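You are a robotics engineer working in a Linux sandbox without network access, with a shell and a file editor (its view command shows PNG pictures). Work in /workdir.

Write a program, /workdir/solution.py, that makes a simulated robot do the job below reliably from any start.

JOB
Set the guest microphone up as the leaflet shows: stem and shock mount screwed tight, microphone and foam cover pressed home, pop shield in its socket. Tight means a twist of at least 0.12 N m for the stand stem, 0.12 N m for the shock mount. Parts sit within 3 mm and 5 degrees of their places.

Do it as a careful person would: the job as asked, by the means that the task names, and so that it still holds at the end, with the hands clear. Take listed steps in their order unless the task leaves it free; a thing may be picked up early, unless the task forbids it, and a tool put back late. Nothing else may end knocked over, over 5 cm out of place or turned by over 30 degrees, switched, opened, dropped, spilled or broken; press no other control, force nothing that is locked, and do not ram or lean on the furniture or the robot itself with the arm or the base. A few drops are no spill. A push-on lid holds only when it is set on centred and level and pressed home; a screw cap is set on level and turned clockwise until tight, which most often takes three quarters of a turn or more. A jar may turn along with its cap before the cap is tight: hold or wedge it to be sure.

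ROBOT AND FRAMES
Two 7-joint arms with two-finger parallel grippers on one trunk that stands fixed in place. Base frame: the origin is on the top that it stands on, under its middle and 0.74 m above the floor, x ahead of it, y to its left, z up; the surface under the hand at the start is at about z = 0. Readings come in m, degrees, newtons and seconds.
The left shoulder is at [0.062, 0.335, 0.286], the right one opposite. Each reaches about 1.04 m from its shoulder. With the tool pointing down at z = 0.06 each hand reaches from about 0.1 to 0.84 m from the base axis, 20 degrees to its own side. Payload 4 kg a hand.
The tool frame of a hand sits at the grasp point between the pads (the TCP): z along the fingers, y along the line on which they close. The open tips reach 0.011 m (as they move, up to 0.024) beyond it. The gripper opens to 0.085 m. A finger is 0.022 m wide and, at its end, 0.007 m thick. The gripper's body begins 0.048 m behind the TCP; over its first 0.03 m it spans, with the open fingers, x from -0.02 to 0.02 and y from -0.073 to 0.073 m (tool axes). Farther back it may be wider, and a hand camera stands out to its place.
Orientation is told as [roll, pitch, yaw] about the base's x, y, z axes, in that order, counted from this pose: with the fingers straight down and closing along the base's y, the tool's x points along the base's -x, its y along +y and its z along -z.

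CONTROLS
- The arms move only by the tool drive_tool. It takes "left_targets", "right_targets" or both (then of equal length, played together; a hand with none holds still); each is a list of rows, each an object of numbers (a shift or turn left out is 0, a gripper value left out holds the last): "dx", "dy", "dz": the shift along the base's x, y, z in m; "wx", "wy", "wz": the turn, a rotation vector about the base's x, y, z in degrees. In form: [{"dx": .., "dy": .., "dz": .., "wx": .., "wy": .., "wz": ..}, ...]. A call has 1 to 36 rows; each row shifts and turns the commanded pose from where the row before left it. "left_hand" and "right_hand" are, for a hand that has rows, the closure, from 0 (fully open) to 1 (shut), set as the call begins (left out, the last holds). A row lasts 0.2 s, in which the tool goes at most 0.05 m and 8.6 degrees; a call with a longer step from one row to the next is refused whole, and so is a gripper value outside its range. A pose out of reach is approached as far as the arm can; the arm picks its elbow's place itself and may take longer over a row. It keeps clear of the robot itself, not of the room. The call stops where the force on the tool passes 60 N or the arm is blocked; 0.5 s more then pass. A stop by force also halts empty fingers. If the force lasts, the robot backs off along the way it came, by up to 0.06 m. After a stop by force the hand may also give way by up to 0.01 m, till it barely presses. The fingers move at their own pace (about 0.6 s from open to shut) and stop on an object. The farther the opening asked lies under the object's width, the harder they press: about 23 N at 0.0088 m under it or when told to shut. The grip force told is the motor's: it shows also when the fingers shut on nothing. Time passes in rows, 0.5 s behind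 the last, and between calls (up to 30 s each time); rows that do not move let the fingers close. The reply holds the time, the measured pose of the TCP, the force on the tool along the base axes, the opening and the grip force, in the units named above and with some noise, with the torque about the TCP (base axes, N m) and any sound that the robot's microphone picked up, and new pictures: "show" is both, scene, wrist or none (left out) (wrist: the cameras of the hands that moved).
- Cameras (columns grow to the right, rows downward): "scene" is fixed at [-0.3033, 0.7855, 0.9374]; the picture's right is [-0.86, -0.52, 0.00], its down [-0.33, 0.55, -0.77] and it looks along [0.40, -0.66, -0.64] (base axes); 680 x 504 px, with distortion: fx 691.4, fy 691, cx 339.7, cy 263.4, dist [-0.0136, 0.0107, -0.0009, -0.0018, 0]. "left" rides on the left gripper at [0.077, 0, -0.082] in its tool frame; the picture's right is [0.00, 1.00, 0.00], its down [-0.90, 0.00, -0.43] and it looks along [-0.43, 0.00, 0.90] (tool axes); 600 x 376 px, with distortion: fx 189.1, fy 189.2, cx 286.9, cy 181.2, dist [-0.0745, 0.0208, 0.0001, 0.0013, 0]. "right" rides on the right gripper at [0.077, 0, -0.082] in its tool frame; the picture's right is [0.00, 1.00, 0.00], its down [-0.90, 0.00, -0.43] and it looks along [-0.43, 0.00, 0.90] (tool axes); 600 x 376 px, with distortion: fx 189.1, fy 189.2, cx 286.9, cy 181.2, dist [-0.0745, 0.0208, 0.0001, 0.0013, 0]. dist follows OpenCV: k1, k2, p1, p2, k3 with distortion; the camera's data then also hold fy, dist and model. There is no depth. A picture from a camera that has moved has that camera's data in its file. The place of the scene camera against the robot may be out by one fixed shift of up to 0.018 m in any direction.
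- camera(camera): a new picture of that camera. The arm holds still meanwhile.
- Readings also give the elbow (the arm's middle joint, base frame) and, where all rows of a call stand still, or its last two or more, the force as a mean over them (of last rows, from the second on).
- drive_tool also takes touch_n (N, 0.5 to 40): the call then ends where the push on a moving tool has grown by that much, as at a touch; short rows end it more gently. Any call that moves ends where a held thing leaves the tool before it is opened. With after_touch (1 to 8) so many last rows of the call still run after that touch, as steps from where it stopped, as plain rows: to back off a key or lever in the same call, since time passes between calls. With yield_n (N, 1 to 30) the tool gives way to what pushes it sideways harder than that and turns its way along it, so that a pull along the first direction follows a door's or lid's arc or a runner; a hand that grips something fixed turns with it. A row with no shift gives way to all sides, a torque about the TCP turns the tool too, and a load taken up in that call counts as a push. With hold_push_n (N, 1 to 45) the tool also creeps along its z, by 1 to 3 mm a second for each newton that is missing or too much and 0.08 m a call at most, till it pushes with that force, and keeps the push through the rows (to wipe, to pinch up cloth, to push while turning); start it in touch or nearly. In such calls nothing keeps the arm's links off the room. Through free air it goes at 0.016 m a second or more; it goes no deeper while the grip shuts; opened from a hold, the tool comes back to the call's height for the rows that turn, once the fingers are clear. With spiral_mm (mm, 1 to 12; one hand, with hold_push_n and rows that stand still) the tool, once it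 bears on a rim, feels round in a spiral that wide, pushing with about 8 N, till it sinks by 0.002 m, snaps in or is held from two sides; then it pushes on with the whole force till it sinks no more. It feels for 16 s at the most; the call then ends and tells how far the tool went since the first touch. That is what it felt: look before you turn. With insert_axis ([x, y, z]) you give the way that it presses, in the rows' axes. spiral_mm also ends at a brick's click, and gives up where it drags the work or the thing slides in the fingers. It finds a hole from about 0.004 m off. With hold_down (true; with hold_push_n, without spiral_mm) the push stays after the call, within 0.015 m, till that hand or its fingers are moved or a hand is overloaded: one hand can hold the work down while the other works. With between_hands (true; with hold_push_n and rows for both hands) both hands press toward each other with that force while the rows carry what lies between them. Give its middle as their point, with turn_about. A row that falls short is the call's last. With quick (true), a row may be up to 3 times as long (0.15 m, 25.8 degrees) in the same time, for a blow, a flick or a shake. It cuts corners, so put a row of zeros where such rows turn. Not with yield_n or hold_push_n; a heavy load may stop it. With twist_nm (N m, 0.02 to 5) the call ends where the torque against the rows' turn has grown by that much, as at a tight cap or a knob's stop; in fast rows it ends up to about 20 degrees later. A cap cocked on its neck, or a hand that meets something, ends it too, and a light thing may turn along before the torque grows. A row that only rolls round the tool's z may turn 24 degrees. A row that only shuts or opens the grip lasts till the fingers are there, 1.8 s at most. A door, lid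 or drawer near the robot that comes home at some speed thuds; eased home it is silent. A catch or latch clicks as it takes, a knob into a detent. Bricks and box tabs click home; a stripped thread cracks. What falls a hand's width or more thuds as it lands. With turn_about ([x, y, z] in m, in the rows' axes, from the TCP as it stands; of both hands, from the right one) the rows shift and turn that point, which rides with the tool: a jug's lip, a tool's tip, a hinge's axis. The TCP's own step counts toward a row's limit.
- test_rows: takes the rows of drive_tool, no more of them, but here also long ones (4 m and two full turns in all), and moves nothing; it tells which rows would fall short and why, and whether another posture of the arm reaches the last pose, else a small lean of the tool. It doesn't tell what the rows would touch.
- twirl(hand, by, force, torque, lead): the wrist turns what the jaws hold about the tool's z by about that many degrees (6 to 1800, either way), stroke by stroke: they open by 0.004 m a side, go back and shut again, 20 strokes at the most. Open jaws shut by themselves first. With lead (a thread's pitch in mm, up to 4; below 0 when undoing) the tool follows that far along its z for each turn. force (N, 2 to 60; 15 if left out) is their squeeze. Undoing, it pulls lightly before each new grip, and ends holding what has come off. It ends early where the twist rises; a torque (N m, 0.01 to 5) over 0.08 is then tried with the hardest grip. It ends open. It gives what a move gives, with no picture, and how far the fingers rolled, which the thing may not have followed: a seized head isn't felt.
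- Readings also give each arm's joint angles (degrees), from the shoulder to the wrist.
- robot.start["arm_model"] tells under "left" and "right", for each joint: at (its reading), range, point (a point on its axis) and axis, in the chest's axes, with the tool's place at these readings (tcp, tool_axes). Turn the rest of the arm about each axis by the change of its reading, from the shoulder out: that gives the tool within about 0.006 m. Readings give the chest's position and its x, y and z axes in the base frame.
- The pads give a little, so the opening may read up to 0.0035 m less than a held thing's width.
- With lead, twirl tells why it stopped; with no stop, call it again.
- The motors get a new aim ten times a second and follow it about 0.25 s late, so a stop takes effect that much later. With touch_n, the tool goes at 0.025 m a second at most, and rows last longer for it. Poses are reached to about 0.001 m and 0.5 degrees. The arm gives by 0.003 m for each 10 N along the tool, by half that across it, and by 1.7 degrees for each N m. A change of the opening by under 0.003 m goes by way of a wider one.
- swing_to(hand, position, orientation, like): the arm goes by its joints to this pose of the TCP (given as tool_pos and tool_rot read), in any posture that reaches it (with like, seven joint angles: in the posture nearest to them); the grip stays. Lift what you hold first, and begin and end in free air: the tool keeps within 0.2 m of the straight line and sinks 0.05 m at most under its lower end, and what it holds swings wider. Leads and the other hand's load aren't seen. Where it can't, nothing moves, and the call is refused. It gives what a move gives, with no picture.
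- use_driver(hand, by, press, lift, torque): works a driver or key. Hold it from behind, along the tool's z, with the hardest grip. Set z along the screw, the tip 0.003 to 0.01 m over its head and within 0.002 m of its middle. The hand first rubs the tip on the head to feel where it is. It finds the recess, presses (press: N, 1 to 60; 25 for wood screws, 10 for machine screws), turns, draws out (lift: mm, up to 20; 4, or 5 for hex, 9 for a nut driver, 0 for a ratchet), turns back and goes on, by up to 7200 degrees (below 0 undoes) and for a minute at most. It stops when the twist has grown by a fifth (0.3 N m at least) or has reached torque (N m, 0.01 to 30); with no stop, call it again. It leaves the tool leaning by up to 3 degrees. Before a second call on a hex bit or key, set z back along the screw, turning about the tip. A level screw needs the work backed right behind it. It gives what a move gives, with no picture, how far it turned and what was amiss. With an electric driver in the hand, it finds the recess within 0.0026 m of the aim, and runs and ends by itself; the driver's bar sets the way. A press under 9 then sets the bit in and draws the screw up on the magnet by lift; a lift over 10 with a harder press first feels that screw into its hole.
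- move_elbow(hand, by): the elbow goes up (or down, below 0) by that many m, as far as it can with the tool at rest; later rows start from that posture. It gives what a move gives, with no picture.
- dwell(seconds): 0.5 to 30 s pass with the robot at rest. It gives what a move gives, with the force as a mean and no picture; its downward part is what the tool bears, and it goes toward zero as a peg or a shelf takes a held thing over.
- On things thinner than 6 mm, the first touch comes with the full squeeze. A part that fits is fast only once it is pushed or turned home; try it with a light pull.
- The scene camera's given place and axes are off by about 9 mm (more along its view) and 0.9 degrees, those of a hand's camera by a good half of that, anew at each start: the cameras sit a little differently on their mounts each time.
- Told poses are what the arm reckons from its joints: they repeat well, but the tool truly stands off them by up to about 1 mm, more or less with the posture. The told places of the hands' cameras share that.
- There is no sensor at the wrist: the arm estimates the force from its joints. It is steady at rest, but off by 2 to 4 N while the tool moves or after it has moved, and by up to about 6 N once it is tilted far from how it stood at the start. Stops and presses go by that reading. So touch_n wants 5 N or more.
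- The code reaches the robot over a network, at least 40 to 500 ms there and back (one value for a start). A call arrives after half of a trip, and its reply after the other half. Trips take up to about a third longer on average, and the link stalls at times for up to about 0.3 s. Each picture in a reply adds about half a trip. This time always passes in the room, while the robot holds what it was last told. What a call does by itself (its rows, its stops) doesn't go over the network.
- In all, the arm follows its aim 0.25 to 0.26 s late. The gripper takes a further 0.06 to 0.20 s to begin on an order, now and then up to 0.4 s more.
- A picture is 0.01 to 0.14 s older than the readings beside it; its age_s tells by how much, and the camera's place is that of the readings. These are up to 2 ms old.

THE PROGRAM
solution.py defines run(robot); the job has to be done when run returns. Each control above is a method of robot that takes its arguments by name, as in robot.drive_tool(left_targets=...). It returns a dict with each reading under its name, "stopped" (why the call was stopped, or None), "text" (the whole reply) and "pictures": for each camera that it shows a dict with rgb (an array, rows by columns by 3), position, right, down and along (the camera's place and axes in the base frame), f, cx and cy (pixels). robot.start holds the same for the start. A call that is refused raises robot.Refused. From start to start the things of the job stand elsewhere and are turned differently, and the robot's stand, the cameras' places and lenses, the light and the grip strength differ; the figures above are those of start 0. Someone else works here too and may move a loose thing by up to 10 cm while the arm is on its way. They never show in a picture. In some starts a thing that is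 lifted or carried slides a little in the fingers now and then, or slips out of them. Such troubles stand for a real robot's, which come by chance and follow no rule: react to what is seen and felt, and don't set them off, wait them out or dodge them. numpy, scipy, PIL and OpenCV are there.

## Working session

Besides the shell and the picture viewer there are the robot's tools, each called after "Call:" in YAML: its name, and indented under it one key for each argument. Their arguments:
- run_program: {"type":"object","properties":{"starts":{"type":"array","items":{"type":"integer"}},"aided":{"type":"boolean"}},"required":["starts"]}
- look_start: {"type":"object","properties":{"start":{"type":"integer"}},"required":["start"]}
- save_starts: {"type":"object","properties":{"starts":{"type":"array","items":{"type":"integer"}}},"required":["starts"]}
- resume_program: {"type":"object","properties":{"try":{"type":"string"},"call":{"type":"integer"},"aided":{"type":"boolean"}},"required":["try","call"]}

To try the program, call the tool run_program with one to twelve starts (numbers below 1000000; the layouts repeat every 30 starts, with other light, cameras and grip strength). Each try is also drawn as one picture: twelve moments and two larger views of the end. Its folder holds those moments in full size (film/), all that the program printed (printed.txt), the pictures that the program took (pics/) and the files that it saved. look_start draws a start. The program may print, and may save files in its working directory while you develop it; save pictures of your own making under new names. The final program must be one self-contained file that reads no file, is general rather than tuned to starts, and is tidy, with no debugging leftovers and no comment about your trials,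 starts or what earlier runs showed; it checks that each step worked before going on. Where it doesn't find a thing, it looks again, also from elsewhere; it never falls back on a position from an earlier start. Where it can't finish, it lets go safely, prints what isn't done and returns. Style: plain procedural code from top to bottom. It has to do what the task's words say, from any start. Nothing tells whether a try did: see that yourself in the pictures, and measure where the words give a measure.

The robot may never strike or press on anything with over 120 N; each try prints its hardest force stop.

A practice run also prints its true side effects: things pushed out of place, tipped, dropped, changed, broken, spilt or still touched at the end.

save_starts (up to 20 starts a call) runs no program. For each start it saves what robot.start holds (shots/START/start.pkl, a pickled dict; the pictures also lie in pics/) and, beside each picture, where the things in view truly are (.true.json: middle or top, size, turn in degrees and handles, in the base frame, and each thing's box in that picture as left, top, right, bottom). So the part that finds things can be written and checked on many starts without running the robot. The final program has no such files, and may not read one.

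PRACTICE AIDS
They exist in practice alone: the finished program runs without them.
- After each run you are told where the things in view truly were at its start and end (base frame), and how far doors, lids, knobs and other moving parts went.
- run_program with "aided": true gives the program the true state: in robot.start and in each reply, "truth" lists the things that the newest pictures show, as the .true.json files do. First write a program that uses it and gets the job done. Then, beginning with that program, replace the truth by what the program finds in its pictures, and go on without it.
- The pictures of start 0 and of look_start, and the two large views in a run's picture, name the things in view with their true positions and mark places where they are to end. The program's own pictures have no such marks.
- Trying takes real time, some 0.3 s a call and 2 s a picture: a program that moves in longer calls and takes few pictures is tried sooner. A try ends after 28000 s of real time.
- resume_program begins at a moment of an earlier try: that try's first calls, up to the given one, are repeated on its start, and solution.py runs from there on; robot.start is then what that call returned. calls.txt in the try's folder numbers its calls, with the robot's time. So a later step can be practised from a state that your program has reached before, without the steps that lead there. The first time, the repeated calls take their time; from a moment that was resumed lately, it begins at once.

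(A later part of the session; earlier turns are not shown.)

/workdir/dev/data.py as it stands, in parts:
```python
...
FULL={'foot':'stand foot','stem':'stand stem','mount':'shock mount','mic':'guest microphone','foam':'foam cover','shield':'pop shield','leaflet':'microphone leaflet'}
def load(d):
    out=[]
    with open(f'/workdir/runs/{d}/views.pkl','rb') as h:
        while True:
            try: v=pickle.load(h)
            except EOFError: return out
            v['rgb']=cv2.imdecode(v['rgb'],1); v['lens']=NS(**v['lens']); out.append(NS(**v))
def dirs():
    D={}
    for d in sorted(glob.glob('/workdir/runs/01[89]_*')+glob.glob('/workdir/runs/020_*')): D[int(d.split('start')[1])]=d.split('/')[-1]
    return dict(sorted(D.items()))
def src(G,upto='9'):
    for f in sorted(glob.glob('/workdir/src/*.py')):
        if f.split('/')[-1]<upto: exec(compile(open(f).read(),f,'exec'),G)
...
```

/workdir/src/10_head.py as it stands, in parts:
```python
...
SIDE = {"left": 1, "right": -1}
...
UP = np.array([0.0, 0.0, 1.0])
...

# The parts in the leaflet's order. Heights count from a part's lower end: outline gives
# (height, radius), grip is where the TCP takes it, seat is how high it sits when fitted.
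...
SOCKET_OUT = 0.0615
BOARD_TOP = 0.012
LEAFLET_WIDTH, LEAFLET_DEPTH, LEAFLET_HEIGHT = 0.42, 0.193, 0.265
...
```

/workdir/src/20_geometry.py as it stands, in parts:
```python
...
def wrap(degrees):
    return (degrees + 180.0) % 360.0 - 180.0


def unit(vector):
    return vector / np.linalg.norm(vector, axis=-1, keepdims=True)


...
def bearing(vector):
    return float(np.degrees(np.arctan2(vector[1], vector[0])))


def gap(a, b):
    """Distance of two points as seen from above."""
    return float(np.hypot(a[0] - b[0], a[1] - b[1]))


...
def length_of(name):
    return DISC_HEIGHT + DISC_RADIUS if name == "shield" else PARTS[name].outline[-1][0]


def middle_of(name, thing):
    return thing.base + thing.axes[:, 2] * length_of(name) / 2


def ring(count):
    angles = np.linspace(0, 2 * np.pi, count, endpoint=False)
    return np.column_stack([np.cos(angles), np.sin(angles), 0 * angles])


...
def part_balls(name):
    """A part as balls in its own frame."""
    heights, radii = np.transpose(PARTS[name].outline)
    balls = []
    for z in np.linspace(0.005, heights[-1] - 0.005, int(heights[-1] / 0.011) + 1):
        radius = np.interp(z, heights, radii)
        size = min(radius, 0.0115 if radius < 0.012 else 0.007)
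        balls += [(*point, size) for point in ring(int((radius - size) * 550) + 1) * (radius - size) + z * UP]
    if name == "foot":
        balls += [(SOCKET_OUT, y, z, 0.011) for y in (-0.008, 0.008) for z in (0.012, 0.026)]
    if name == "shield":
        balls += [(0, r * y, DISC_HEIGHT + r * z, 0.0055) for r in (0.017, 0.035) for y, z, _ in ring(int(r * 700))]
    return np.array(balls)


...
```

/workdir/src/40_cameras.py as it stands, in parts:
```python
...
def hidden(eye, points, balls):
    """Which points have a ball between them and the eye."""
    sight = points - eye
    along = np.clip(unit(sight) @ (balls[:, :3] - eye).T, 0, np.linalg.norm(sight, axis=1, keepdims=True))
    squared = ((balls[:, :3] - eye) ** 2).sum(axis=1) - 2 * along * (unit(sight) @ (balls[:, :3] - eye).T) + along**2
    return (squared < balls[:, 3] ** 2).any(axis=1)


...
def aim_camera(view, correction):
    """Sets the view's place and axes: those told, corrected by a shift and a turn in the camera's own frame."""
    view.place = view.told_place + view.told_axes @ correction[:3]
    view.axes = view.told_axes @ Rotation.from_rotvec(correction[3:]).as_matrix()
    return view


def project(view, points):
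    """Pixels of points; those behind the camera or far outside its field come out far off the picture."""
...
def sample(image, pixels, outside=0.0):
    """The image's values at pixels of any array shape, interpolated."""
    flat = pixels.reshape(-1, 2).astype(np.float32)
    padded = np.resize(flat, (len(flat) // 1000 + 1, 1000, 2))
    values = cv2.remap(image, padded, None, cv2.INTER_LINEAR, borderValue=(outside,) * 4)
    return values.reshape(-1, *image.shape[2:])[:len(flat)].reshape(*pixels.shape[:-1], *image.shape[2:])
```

View /tmp/a.png

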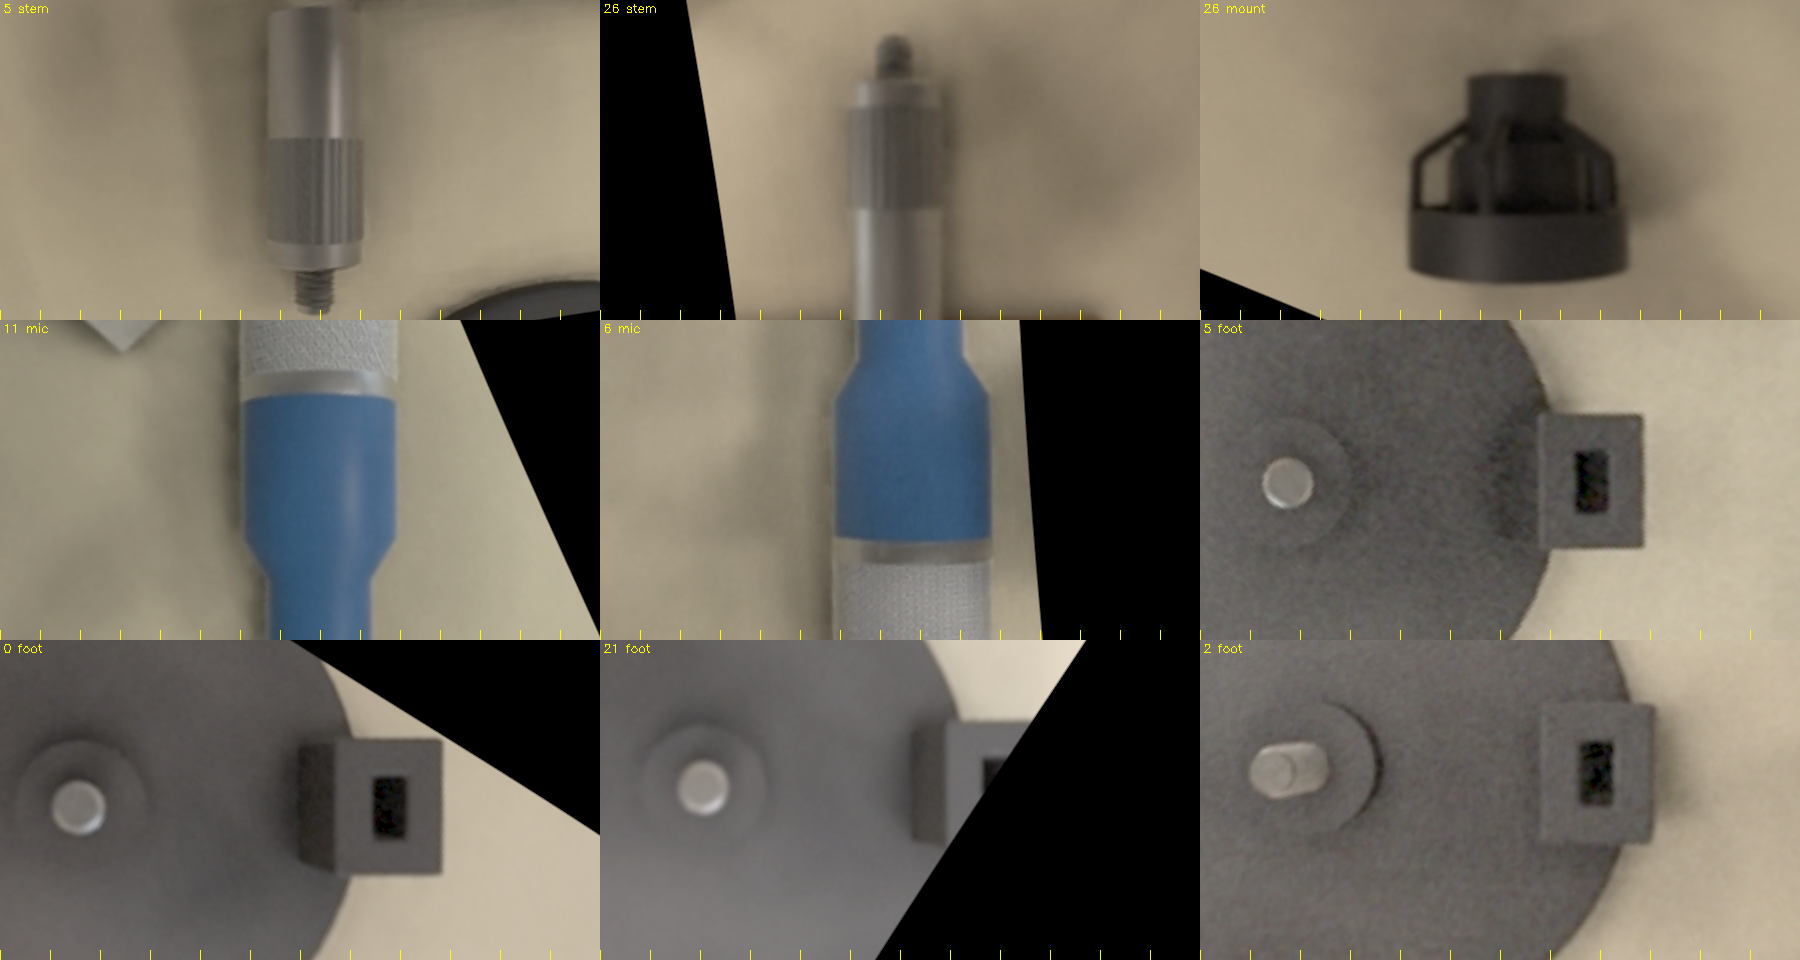

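```bash
cd /workdir; python - <<'E'
p='/workdir/src/10_head.py'; s=open(p).read()
a=s.index('# The parts in'); b=s.index('BOARD_TOP')
s=s[:a]+'''# The parts in the leaflet's order. Heights count from a part's lower end. A part is a stack of
# round, convex sections, each a list of (height, radius). grip is the height at which the TCP
# takes it, width what the fingers then measure, seat the height of its lower end when fitted.
PARTS = {
    "foot": SimpleNamespace(sections=[[(0, 0.068), (0.005, 0.068), (0.02, 0.013)], [(0.02, 0.013), (0.026, 0.013)],
                                      [(0.026, 0.005), (0.038, 0.005)]]),
    "stem": SimpleNamespace(sections=[[(0, 0.011), (0.03, 0.0115), (0.054, 0.0115), (0.06, 0.011)],
                                      [(0.06, 0.0048), (0.072, 0.0048)]],
                            grip=0.045, width=0.0226, seat=0.026),
    "mount": SimpleNamespace(sections=[[(0, 0.012), (0.014, 0.012)], [(0.014, 0.013), (0.021, 0.0235), (0.034, 0.0235)],
                                       [(0.034, 0.0275), (0.048, 0.0275)]],
                             grip=0.038, width=0.054, seat=0.086),
    "mic": SimpleNamespace(sections=[[(0, 0.012), (0.03, 0.0125)],
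                                     [(0.03, 0.0125), (0.04, 0.0187), (0.112, 0.0187), (0.115, 0.016)]],
                           grip=0.095, width=0.0373, seat=0.1065),
    "foam": SimpleNamespace(sections=[[(0, 0.027), (0.04, 0.027), (0.049, 0.022), (0.054, 0.012)]],
                            grip=0.034, width=0.054, seat=0.182),
    "shield": SimpleNamespace(sections=[[(0, 0.005), (0.024, 0.005)], [(0.024, 0.0085), (0.06, 0.0085)],
                                        [(0.06, 0.003), (0.15, 0.003)]],
                              grip=0.202, width=0.01, seat=0.012),
}
DISC_HEIGHT, DISC_RADIUS, DISC_HALF = 0.19, 0.04, 0.005
SOCKET_OUT, SOCKET_TOP, SOCKET_HALF, SLOT_HALF = 0.062, 0.036, (0.0105, 0.0135), (0.0033, 0.0063)
'''+s[b:]
open(p,'w').write(s)
p='/workdir/src/20_geometry.py'; s=open(p).read()
s=s.replace("PARTS[name].outline[-1][0]","PARTS[name].sections[-1][-1][0]").replace("np.transpose(PARTS[name].outline)","np.vstack(PARTS[name].sections).T")
open(p,'w').write(s)
E
cat > src/44_outlines.py <<'E'
# ---------------------------------------------------------------- fitting outlines

OPPONENT_COLOURS = np.array([[0.33, 0.34, 0.33], [1.5, -1.5, 0.0], [1.0, 1.0, -2.0]], np.float32)


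@functools.cache
def pieces_of(name):
    """Convex point sets in the part's frame, each with whether it shows against the part itself."""
    pieces = [(np.vstack([ring(72) * radius + z * UP for z, radius in section]), False)
              for section in PARTS[name].sections]
    if name == "foot":
        corners = np.array([[1, 1], [1, -1], [-1, -1], [-1, 1]])
        for half, levels, marked in ((SOCKET_HALF, (0.004, SOCKET_TOP), False), (SLOT_HALF, (SOCKET_TOP,), True)):
            pieces.append((np.array([[SOCKET_OUT + x, y, z] for x, y in corners * half for z in levels]), marked))
    if name == "shield":
        rim = ring(72)[:, [2, 0, 1]] * DISC_RADIUS + DISC_HEIGHT * UP
        pieces.append((np.vstack([rim + [x, 0, 0] for x in (-DISC_HALF, DISC_HALF)]), True))
    return pieces


def outline(view, name, thing, spacing=2.0):
    """Points along the part's outline in a view (in the part's frame), and the outward normals in the picture."""
    def flatten(points):
        local = (points @ thing.axes.T + thing.base - view.place) @ view.axes
        return local[:, :2] / np.maximum(local[:, 2:], 0.01) * view.lens.focal

    loops = []
    for points, marked in pieces_of(name):
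        order = cv2.convexHull(flatten(points).astype(np.float32), clockwise=False, returnPoints=False)[:, 0]
        loops.append((points[np.append(order, order[0])], marked))
    kept, ahead = [], []
    for loop, marked in loops:
        lengths = np.append(0, np.cumsum(np.linalg.norm(np.diff(flatten(loop), axis=0), axis=1)))
        stations = np.linspace(0, lengths[-1], int(np.clip(lengths[-1] / spacing, 12, 200)), endpoint=False) + 0.5
        points, beyond = (np.column_stack([np.interp(stations + step, lengths, loop[:, i], period=lengths[-1])
                                           for i in range(3)]) for step in (0, 0.2))
        shows = np.ones(len(points), bool)
        for other, _ in loops:
            if other is not loop and not marked:
                corners = flatten(other)
                inward = unit(np.diff(corners, axis=0)) @ [[0, 1], [-1, 0]]
                shows &= (flatten(points) @ inward.T - (corners[:-1] * inward).sum(axis=1)).min(axis=1) < -1.0
        kept.append(points[shows])
        ahead.append(beyond[shows])
    points, beyond = np.vstack(kept), np.vstack(ahead)
    step = pixels_of(view, thing, beyond) - pixels_of(view, thing, points)
    return points, step @ [[0, -1], [1, 0]] / (np.linalg.norm(step, axis=1, keepdims=True) + 1e-9)


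def pixels_of(view, thing, points):
    return project(view, points @ thing.axes.T + thing.base)


def find_edges(view, name, thing, reach, screens):
    """For the visible outline points, the nearest clear edge across the outline within reach pixels."""
    points, normals = outline(view, name, thing)
    pixels = pixels_of(view, thing, points)
    seen = ((pixels > 4) & (pixels < np.array(view.rgb.shape[1::-1]) - 5)).all(axis=1)
    seen &= ~hidden(view.place, points @ thing.axes.T + thing.base, screens)
    points, normals, pixels = points[seen], normals[seen], pixels[seen]
    offsets = np.arange(-reach - 1.5, reach + 1.6, 0.5)
    across = pixels[:, None] + offsets[:, None] * normals[:, None]
    along = normals[:, None, ::-1] * [1, -1]
    colours = np.mean([sample(view.smooth, across + shift * along) for shift in (-1.2, 0, 1.2)], axis=0)
    slope = np.linalg.norm(colours[:, 4:] - colours[:, :-4], axis=2)
    offsets = offsets[2:-2]
    peaks = (slope[:, 1:-1] >= slope[:, :-2]) & (slope[:, 1:-1] > slope[:, 2:])
    merit = peaks * np.sqrt(slope[:, 1:-1]) * np.exp(-0.5 * (offsets[1:-1] / reach) ** 2)
    rows, best = np.arange(len(points)), merit.argmax(axis=1) + 1
    before, peak, after = (slope[rows, best + k] for k in (-1, 0, 1))
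    offset = offsets[best] + np.clip(0.25 * (before - after) / np.minimum(before - 2 * peak + after, -1e-6), -0.25, 0.25)
    weight = np.clip((peak - 4) / 14, 0, 1) * (merit.max(axis=1) > 0)
    return SimpleNamespace(points=points, normals=normals, targets=pixels + offset[:, None] * normals, weight=weight,
                           share=seen.mean())


def misfit(view, thing, edges):
    return ((pixels_of(view, thing, edges.points) - edges.targets) * edges.normals).sum(axis=1)


def nudged(name, thing, change, frame):
    """The thing shifted, and turned about its middle, by a change given in the frame's axes."""
    turn = Rotation.from_rotvec(frame @ change[3:]).as_matrix()
    middle = middle_of(name, thing)
    return SimpleNamespace(base=middle + turn @ (thing.base - middle) + frame @ change[:3], axes=turn @ thing.axes)


def robust_solution(residuals, start):
    return least_squares(residuals, start, loss="cauchy", diff_step=None, max_nfev=12).x


def fit_outline(views, name, thing, freedom, screens, frame=np.eye(3), reaches=(6, 3, 1.5)):
    """Moves a thing until its outline lies on the edges in the views; gives it and the share that does.

    freedom tells how far it may be expected to shift (m) and turn (degrees) along the frame's axes.
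    """
    freedom = np.array([*freedom[:3], *np.radians(freedom[3:])])
    change, fitted = np.zeros(6), thing
    for reach in reaches:
        found = [(view, find_edges(view, name, fitted, reach, np.vstack([view.robot, screens]))) for view in views]

        def residuals(values):
            trial = nudged(name, thing, values * freedom, frame)
            return np.concatenate([values] + [edges.weight * misfit(view, trial, edges) / (0.25 * reach + 0.2)
                                              for view, edges in found])

        change = robust_solution(residuals, change)
        fitted = nudged(name, thing, change * freedom, frame)
    fitted.match = [float(((np.abs(misfit(view, fitted, edges)) < 1) * (edges.weight > 0.2)).sum()
                          / max(len(edges.weight), 12)) for view, edges in found]
    return fitted


def fit_camera(groups, screens):
    """The correction of one hand camera that makes the foot's outline agree in all views.

    Each group is a place of the foot with the views taken while it stood there.
    """
    camera_freedom = np.array([0.004] * 3 + [np.radians(0.5)] * 3)
    foot_freedom = np.array([0.02, 0.02, 0, 0, 0, 0.1])

    def unpack(values):
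        feet = [nudged("foot", foot, values[6 * k + 6:6 * k + 12] * foot_freedom, np.eye(3)) for k, (foot, _) in enumerate(groups)]
        return [(aim_camera(view, values[:6] * camera_freedom), foot) for foot, (_, views) in zip(feet, groups) for view in views]

    values = np.zeros(6 + 6 * len(groups))
    for reach in (12, 6, 3, 1.5, 1.5):
        found = [find_edges(view, "foot", foot, reach, np.vstack([view.robot, screens])) for view, foot in unpack(values)]

        def residuals(trial):
            return np.concatenate([trial] + [edges.weight * misfit(view, foot, edges) / (0.25 * reach + 0.2)
                                             for (view, foot), edges in zip(unpack(trial), found)])

        values = robust_solution(residuals, values)
    errors = np.concatenate([misfit(view, foot, edges)[edges.weight > 0.2] for (view, foot), edges in zip(unpack(values), found)])
    return values[:6] * camera_freedom, float(np.mean(np.abs(errors) < 0.7))
E
cat >> dev/data.py <<'E'
def truething(G,v,n):
    t=v.truth[FULL[n]]; c=np.array(t['centre']); h=G['heading']
    if t['tilt']>30: return None
    return G['thing_at'](np.r_[c[:2],t['foot_top_z'][0]]-(0.0025*h(t['yaw']) if n=='foot' else 0),t['yaw'])
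def draw(G,v,n,thing,w=120,sc=3,edges=None):
    p,nn=G['outline'](v,n,thing); u=G['pixels_of'](v,thing,p); c=np.clip(u.mean(0),0,[600,376]).round()
    im=cv2.getRectSubPix(v.rgb,(w+1,w+1),tuple(map(float,c))); im=np.clip((im/255.)**0.7*255,0,255).astype(np.uint8); im=cv2.resize(im,None,fx=sc,fy=sc,interpolation=cv2.INTER_CUBIC)
    for q in (u-c+w/2+0.5)*sc-0.5: cv2.circle(im,tuple(int(x*8) for x in q),6,(0,255,0),-1,cv2.LINE_AA,3)
    return im
E
cat > dev/cal.py <<'E'
import sys; sys.path.insert(0,'/workdir/dev'); from data import *; src(globals()); G=globals(); import time
np.set_printoptions(precision=2,suppress=True,linewidth=200)
C={}; E=[]
for s,d in dirs().items():
    V=load(d); line=f'{s:2d}'
    for v in V: v.smooth=cv2.GaussianBlur(v.rgb.astype(np.float32)@OPPONENT_COLOURS.T,(0,0),0.7); aim_camera(v,np.zeros(6))
    for h in SIDE:
        groups=[]
        for v in V:
            if v.hand==h and v.tag in('survey','calib'):
                f=truething(G,v,'foot')
                if groups and gap(groups[-1][0].base,f.base)<0.005: groups[-1][1].append(v)
                else: groups.append((f,[v]))
        t=time.time(); c,q=fit_camera(groups,np.zeros((0,4))); C[s,h]=c
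        f,vs=max(groups,key=lambda g:len(g[1])); ff=fit_outline([v for v in vs if v.tag=='calib'] or vs,'foot',f,(.01,.01,0,0,0,5),np.zeros((0,4)))
        one=np.array([fit_outline([v],'foot',ff,(.01,.01,0,0,0,5),np.zeros((0,4))).base-ff.base for v in vs if v.tag=='calib']+[np.zeros(3)])
        e=(ff.base-f.base)[:2]*1000; E.append(e)
        line+=f' | {h[0]} {c[:3]*1000} {np.degrees(c[3:])} q{q:.2f} err{e} dy{wrap(bearing(ff.axes[:,0])-bearing(f.axes[:,0])):.1f} sp{np.abs(one).max()*1000:.2f}'
    print(line)
print(np.std(E,0),np.mean(list(C.values()),0)*1000,np.std(list(C.values()),0)*1000,time.time()-t)
pickle.dump(C,open('/workdir/dev/cal.pkl','wb'))
E
python dev/cal.py
```

```text
 0 | l [0. 0. 0.] [0. 0. 0.] qnan err[0. 0.] dy0.0 sp0.00 | r [0. 0. 0.] [0. 0. 0.] qnan err[0. 0.] dy0.0 sp0.00
 1 | l [0. 0. 0.] [0. 0. 0.] qnan err[0. 0.] dy0.0 sp0.00 | r [0. 0. 0.] [0. 0. 0.] qnan err[0. 0.] dy0.0 sp0.00
 2 | l [0. 0. 0.] [0. 0. 0.] qnan err[0. 0.] dy0.0 sp0.00 | r [0. 0. 0.] [0. 0. 0.] qnan err[0. 0.] dy0.0 sp0.00
 3 | l [0. 0. 0.] [0. 0. 0.] qnan err[0. 0.] dy0.0 sp0.00 | r [0. 0. 0.] [0. 0. 0.] qnan err[0. 0.] dy0.0 sp0.00
 4 | l [0. 0. 0.] [0. 0. 0.] qnan err[0. 0.] dy0.0 sp0.00 | r [0. 0. 0.] [0. 0. 0.] qnan err[0. 0.] dy0.0 sp0.00
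 5 | l [0. 0. 0.] [0. 0. 0.] qnan err[0. 0.] dy0.0 sp0.00 | r [0. 0. 0.] [0. 0. 0.] qnan err[0. 0.] dy0.0 sp0.00
 6 | l [0. 0. 0.] [0. 0. 0.] qnan err[0. 0.] dy0.0 sp0.00 | r [0. 0. 0.] [0. 0. 0.] qnan err[0. 0.] dy0.0 sp0.00
 7 | l [0. 0. 0.] [0. 0. 0.] qnan err[0. 0.] dy0.0 sp0.00 | r [0. 0. 0.] [0. 0. 0.] qnan err[0. 0.] dy0.0 sp0.00
 8 | l [0. 0. 0.] [0. 0. 0.] qnan err[0. 0.] dy0.0 sp0.00 | r [0. 0. 0.] [0. 0. 0.] qnan err[0. 0.] dy0.0 sp0.00
 9 | l [0. 0. 0.] [0. 0. 0.] qnan err[0. 0.] dy0.0 sp0.00 | r [0. 0. 0.] [0. 0. 0.] qnan err[0. 0.] dy0.0 sp0.00
10 | l [0. 0. 0.] [0. 0. 0.] qnan err[0. 0.] dy0.0 sp0.00 | r [0. 0. 0.] [0. 0. 0.] qnan err[0. 0.] dy0.0 sp0.00
11 | l [0. 0. 0.] [0. 0. 0.] qnan err[0. 0.] dy0.0 sp0.00 | r [0. 0. 0.] [0. 0. 0.] qnan err[0. 0.] dy0.0 sp0.00
12 | l [0. 0. 0.] [0. 0. 0.] qnan err[0. 0.] dy0.0 sp0.00 | r [0. 0. 0.] [0. 0. 0.] qnan err[0. 0.] dy0.0 sp0.00
13 | l [0. 0. 0.] [0. 0. 0.] qnan err[0. 0.] dy0.0 sp0.00 | r [0. 0. 0.] [0. 0. 0.] qnan err[0. 0.] dy0.0 sp0.00
14 | l [0. 0. 0.] [0. 0. 0.] qnan err[0. 0.] dy0.0 sp0.00 | r [0. 0. 0.] [0. 0. 0.] qnan err[0. 0.] dy0.0 sp0.00
15 | l [0. 0. 0.] [0. 0. 0.] qnan err[0. 0.] dy0.0 sp0.00 | r [0. 0. 0.] [0. 0. 0.] qnan err[0. 0.] dy0.0 sp0.00
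16 | l [0. 0. 0.] [0. 0. 0.] qnan err[0. 0.] dy0.0 sp0.00 | r [0. 0. 0.] [0. 0. 0.] qnan err[0. 0.] dy0.0 sp0.00
17 | l [0. 0. 0.] [0. 0. 0.] qnan err[0. 0.] dy0.0 sp0.00 | r [0. 0. 0.] [0. 0. 0.] qnan err[0. 0.] dy0.0 sp0.00
18 | l [0. 0. 0.] [0. 0. 0.] qnan err[0. 0.] dy0.0 sp0.00 | r [0. 0. 0.] [0. 0. 0.] qnan err[0. 0.] dy0.0 sp0.00
19 | l [0. 0. 0.] [0. 0. 0.] qnan err[0. 0.] dy0.0 sp0.00 | r [0. 0. 0.] [0. 0. 0.] qnan err[0. 0.] dy0.0 sp0.00
20 | l [0. 0. 0.] [0. 0. 0.] qnan err[0. 0.] dy0.0 sp0.00 | r [0. 0. 0.] [0. 0. 0.] qnan err[0. 0.] dy0.0 sp0.00
21 | l [0. 0. 0.] [0. 0. 0.] qnan err[0. 0.] dy0.0 sp0.00 | r [0. 0. 0.] [0. 0. 0.] qnan err[0. 0.] dy0.0 sp0.00
22 | l [0. 0. 0.] [0. 0. 0.] qnan err[0. 0.] dy0.0 sp0.00 | r [0. 0. 0.] [0. 0. 0.] qnan err[0. 0.] dy0.0 sp0.00
23 | l [0. 0. 0.] [0. 0. 0.] qnan err[0. 0.] dy0.0 sp0.00 | r [0. 0. 0.] [0. 0. 0.] qnan err[0. 0.] dy0.0 sp0.00
24 | l [0. 0. 0.] [0. 0. 0.] qnan err[0. 0.] dy0.0 sp0.00 | r [0. 0. 0.] [0. 0. 0.] qnan err[0. 0.] dy0.0 sp0.00
26 | l [0. 0. 0.] [0. 0. 0.] qnan err[0. 0.] dy0.0 sp0.00 | r [0. 0. 0.] [0. 0. 0.] qnan err[0. 0.] dy0.0 sp0.00
[0. 0.] [0. 0. 0. 0. 0. 0.] [0. 0. 0. 0. 0. 0.] 0.16899871826171875
numpy/_core/fromnumeric.py:3860: RuntimeWarning: Mean of empty slice.
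  return _methods._mean(a, axis=axis, dtype=dtype,
numpy/_core/_methods.py:144: RuntimeWarning: invalid value encountered in scalar divide
  ret = ret.dtype.type(ret / rcount)
```

```bash
cd /workdir && ls . src dev && wc -l src/*.py dev/*.py
```

```text
.:
dev
layouts.txt
pics
runs
shots
solution.py
src
start0

dev:
__pycache__
build.py
cal.pkl
cal.py
cam.py
data.py
hook.py
kin.py
lg.sh
lib.py
mont.py
t1.py
t2.py
t3.py
tri.py
truth.py

src:
10_head.py
20_geometry.py
30_motion.py
40_cameras.py
44_outlines.py
   51 src/10_head.py
  193 src/20_geometry.py
  274 src/30_motion.py
   91 src/40_cameras.py
  136 src/44_outlines.py
    8 dev/build.py
   21 dev/cal.py
   18 dev/cam.py
   34 dev/data.py
   43 dev/hook.py
   21 dev/kin.py
   46 dev/lib.py
   17 dev/mont.py
   31 dev/t1.py
   12 dev/t2.py
   27 dev/t3.py
   11 dev/tri.py
   21 dev/truth.py
 1055 total
```

```bash
cd /workdir && cat src/10_head.py src/20_geometry.py
```

```text
"""Sets up the guest microphone: stem, shock mount, microphone, foam cover, pop shield.

A pose of a hand is [x, y, z, yaw, lean, roll] (m, degrees). With all angles zero the
fingers point down and close along y; a positive lean lifts the hand camera's side.
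"""
import functools
import itertools
from types import SimpleNamespace

import cv2
import numpy as np
from scipy.optimize import least_squares
from scipy.spatial.distance import cdist
from scipy.spatial.transform import Rotation

SIDE = {"left": 1, "right": -1}
OTHER = {"left": "right", "right": "left"}
UP = np.array([0.0, 0.0, 1.0])
FINGERS_DOWN = np.diag([-1.0, 1.0, -1.0])
UPPER_ARM, FOREARM, WRIST_TO_TCP = 0.4207, 0.3143, 0.3095
WIDEST = 0.085

# The parts in the leaflet's order. Heights count from a part's lower end. A part is a stack of
# round, convex sections, each a list of (height, radius). grip is the height at which the TCP
# takes it, width what the fingers then measure, seat the height of its lower end when fitted.
PARTS = {
    "foot": SimpleNamespace(sections=[[(0, 0.068), (0.005, 0.068), (0.02, 0.013)], [(0.02, 0.013), (0.026, 0.013)],
                                      [(0.026, 0.005), (0.038, 0.005)]]),
    "stem": SimpleNamespace(sections=[[(0, 0.011), (0.03, 0.0115), (0.054, 0.0115), (0.06, 0.011)],
                                      [(0.06, 0.0048), (0.072, 0.0048)]],
                            grip=0.045, width=0.0226, seat=0.026),
    "mount": SimpleNamespace(sections=[[(0, 0.012), (0.014, 0.012)], [(0.014, 0.013), (0.021, 0.0235), (0.034, 0.0235)],
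                                       [(0.034, 0.0275), (0.048, 0.0275)]],
                             grip=0.038, width=0.054, seat=0.086),
    "mic": SimpleNamespace(sections=[[(0, 0.012), (0.03, 0.0125)],
                                     [(0.03, 0.0125), (0.04, 0.0187), (0.112, 0.0187), (0.115, 0.016)]],
                           grip=0.095, width=0.0373, seat=0.1065),
    "foam": SimpleNamespace(sections=[[(0, 0.027), (0.04, 0.027), (0.049, 0.022), (0.054, 0.012)]],
                            grip=0.034, width=0.054, seat=0.182),
    "shield": SimpleNamespace(sections=[[(0, 0.005), (0.024, 0.005)], [(0.024, 0.0085), (0.06, 0.0085)],
                                        [(0.06, 0.003), (0.15, 0.003)]],
                              grip=0.202, width=0.01, seat=0.012),
}
DISC_HEIGHT, DISC_RADIUS, DISC_HALF = 0.19, 0.04, 0.005
SOCKET_OUT, SOCKET_TOP, SOCKET_HALF, SLOT_HALF = 0.062, 0.036, (0.0105, 0.0135), (0.0033, 0.0063)
BOARD_TOP = 0.012
LEAFLET_WIDTH, LEAFLET_DEPTH, LEAFLET_HEIGHT = 0.42, 0.193, 0.265


class Setback(Exception):
    """A step did not work out; the caller may try it another way."""
# ---------------------------------------------------------------- geometry


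def wrap(degrees):
    return (degrees + 180.0) % 360.0 - 180.0


def unit(vector):
    return vector / np.linalg.norm(vector, axis=-1, keepdims=True)


def heading(degrees):
    return np.array([np.cos(np.radians(degrees)), np.sin(np.radians(degrees)), 0.0])


def bearing(vector):
    return float(np.degrees(np.arctan2(vector[1], vector[0])))


def gap(a, b):
    """Distance of two points as seen from above."""
    return float(np.hypot(a[0] - b[0], a[1] - b[1]))


def spin(axis, degrees):
    """Rotation matrix about the x (0), y (1) or z (2) axis."""
    c, s = np.cos(np.radians(degrees)), np.sin(np.radians(degrees))
    i, j = (axis + 1) % 3, (axis + 2) % 3
    matrix = np.eye(3)
    matrix[i, i], matrix[i, j], matrix[j, i], matrix[j, j] = c, -s, s, c
    return matrix


def tool_axes(pose):
    return spin(2, pose[3]) @ spin(0, pose[5]) @ spin(1, pose[4]) @ FINGERS_DOWN


def pose_of(position, axes):
    yaw, roll, lean = Rotation.from_matrix(axes @ FINGERS_DOWN).as_euler("ZXY", degrees=True)
    return np.array([*position, yaw, lean, roll])


def raised(pose, by):
    return np.array(pose, float) + [0, 0, by, 0, 0, 0]


def chain(a, b, radius, end_radius=None):
    """Balls [x, y, z, r] along a rod from a to b."""
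    end_radius = radius if end_radius is None else end_radius
    count = int(np.linalg.norm(np.subtract(b, a)) / (0.7 * min(radius, end_radius))) + 2
    return np.linspace([*a, radius], [*b, end_radius], count)


def placed(balls, position, axes):
    return np.column_stack([balls[:, :3] @ axes.T + position, balls[:, 3]])


def room_between(balls, others):
    return float((cdist(balls[:, :3], others[:, :3]) - balls[:, 3:] - others[:, 3]).min())


# ---------------------------------------------------------------- the robot's body


def shoulder(hand):
    return np.array([0.06, 0.33 * SIDE[hand], 0.2858])


def posture(hand, pose):
    """Joint angles, elbow and wrist with the elbow up; None outside the joints' comfortable range."""
    axes = tool_axes(pose)
    wrist = pose[:3] - WRIST_TO_TCP * axes[:, 2]
    reach = wrist - shoulder(hand)
    span, out = np.linalg.norm(reach), np.hypot(reach[0], reach[1])
    if not 0.255 < span < 0.722 or out < 0.09:
        return None
    pan = bearing(reach)
    bend = np.degrees(np.arccos((span**2 - UPPER_ARM**2 - FOREARM**2) / (2 * UPPER_ARM * FOREARM)))
    lift = np.degrees(np.arctan2(out, reach[2])
                      - np.arccos((span**2 + UPPER_ARM**2 - FOREARM**2) / (2 * span * UPPER_ARM)))
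    rest = (spin(2, pan) @ spin(1, lift + bend)).T @ axes @ spin(2, 180)
    twist, flex = bearing(rest[:, 2]), np.degrees(np.arccos(np.clip(rest[2, 2], -1, 1)))
    roll = bearing([-rest[2, 0], rest[2, 1]])
    if abs(pan) > 160 or abs(twist) > 140 or not 12 < flex < 113 or abs(roll) > 165:
        return None
    side = SIDE[hand]
    joints = [-side * pan, lift, 0.0, bend, side * twist, flex, side * roll]
    elbow = shoulder(hand) + UPPER_ARM * (spin(2, pan) @ spin(1, lift))[:, 2]
    return SimpleNamespace(joints=joints, elbow=elbow, wrist=wrist)


def tip_reach(opening):
    """How far the finger tips stand beyond the TCP."""
    return np.sqrt(0.057**2 - (opening / 2 - 0.004) ** 2) - 0.0328


def hand_balls(opening):
    """The fingers, gripper body, camera and wrist as balls in the tool frame."""
    half, tip = opening / 2, tip_reach(opening)
    balls = [(0.077, 0, -0.092, 0.028), (0.045, 0, -0.115, 0.025)]
    balls += [(0.062, y, -0.155, 0.024) for y in (-0.028, 0, 0.028)]
    balls += [(0, 0, -0.092, 0.04)] + [(0, 0, z, 0.047) for z in np.arange(-0.13, -0.32, -0.035)]
    for s in (-1, 1):
        balls += [(x, s * (half + 0.0035), tip - back, 0.004)
                  for x in (-0.007, 0.007) for back in (0.004, 0.012, 0.02)]
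        balls += [(0, s * (half + 0.007), tip - 0.032, 0.011), (0, s * (half + 0.012), tip - 0.048, 0.015),
                  (0, s * (0.044 + 0.12 * opening), -0.052, 0.019), (0, s * 0.04, -0.075, 0.022),
                  (0, s * 0.015, -0.068, 0.02)]
    return np.array(balls)


@functools.cache
def fixed_balls():
    """The mast with its bracket, and the two arms' columns."""
    parts = [chain([0, 0, 0.02], [0, 0, 0.04], 0.052), chain([0, 0, 0.05], [0, 0, 0.1], 0.03),
             chain([-0.1, 0, 0.103], [0.055, 0, 0.103], 0.03), chain([0, 0, 0.11], [-0.17, 0, 0.8], 0.025)]
    for hand in SIDE:
        foot = shoulder(hand) * [1, 1, 0]
        parts += [chain(foot, foot + 0.08 * UP, 0.048), chain(foot + 0.1 * UP, foot + 0.16 * UP, 0.048),
                  chain(foot + 0.2 * UP, shoulder(hand), 0.055, 0.068)]
    return np.vstack(parts)


def link_balls(hand, elbow, wrist):
    return np.vstack([chain(shoulder(hand), elbow, 0.062), chain(elbow, wrist, 0.056)])


def arm_balls(job, hand):
    """An arm as it stands now, hand included."""
    pose = where(job, hand)
    axes = tool_axes(pose)
    links = link_balls(hand, np.array(job.now[hand + "_elbow"]), pose[:3] - WRIST_TO_TCP * axes[:, 2])
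    return np.vstack([links, placed(hand_balls(opening_of(job, hand)), pose[:3], axes)])


# ---------------------------------------------------------------- the things on the table


def thing_at(base, yaw=0.0, tilt=0.0, roll=0.0):
    """A thing with its lower end at base; its z axis is tilted toward the yaw's heading."""
    return SimpleNamespace(base=np.array(base, float), axes=spin(2, yaw) @ spin(1, tilt) @ spin(2, roll))


def length_of(name):
    return DISC_HEIGHT + DISC_RADIUS if name == "shield" else PARTS[name].sections[-1][-1][0]


def middle_of(name, thing):
    return thing.base + thing.axes[:, 2] * length_of(name) / 2


def ring(count):
    angles = np.linspace(0, 2 * np.pi, count, endpoint=False)
    return np.column_stack([np.cos(angles), np.sin(angles), 0 * angles])


@functools.cache
def part_balls(name):
    """A part as balls in its own frame."""
    heights, radii = np.vstack(PARTS[name].sections).T
    balls = []
    for z in np.linspace(0.005, heights[-1] - 0.005, int(heights[-1] / 0.011) + 1):
        radius = np.interp(z, heights, radii)
        size = min(radius, 0.0115 if radius < 0.012 else 0.007)
        balls += [(*point, size) for point in ring(int((radius - size) * 550) + 1) * (radius - size) + z * UP]
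    if name == "foot":
        balls += [(SOCKET_OUT, y, z, 0.011) for y in (-0.008, 0.008) for z in (0.012, 0.026)]
    if name == "shield":
        balls += [(0, r * y, DISC_HEIGHT + r * z, 0.0055) for r in (0.017, 0.035) for y, z, _ in ring(int(r * 700))]
    return np.array(balls)


def balls_of(name, thing):
    return placed(part_balls(name), thing.base, thing.axes)


def leaflet_points(leaflet, across, up):
    """Points of the leaflet's face; across runs from -1 to 1, up from 0 to 1."""
    local = np.stack([up * LEAFLET_DEPTH, across * LEAFLET_WIDTH / 2, up * LEAFLET_HEIGHT], axis=-1)
    return local @ leaflet.axes.T + leaflet.base


def obstacle_balls(job, hand, leave_out=()):
    """All that a hand has to keep off, with the other arm parked."""
    pose = park_poses(OTHER[hand])[-1]
    arm = posture(OTHER[hand], pose)
    parts = [fixed_balls(), link_balls(OTHER[hand], arm.elbow, arm.wrist),
             placed(hand_balls(0), pose[:3], tool_axes(pose)), job.boards, job.wall]
    parts += [balls_of(name, thing) for name, thing in job.things.items() if name not in leave_out]
    if job.leaflet:
        face = leaflet_points(job.leaflet, *np.meshgrid(np.linspace(-1, 1, 18), np.linspace(0, 1, 14))).reshape(-1, 3)
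        parts.append(np.column_stack([face, np.full(len(face), 0.018)]))
    return np.vstack(parts)
```

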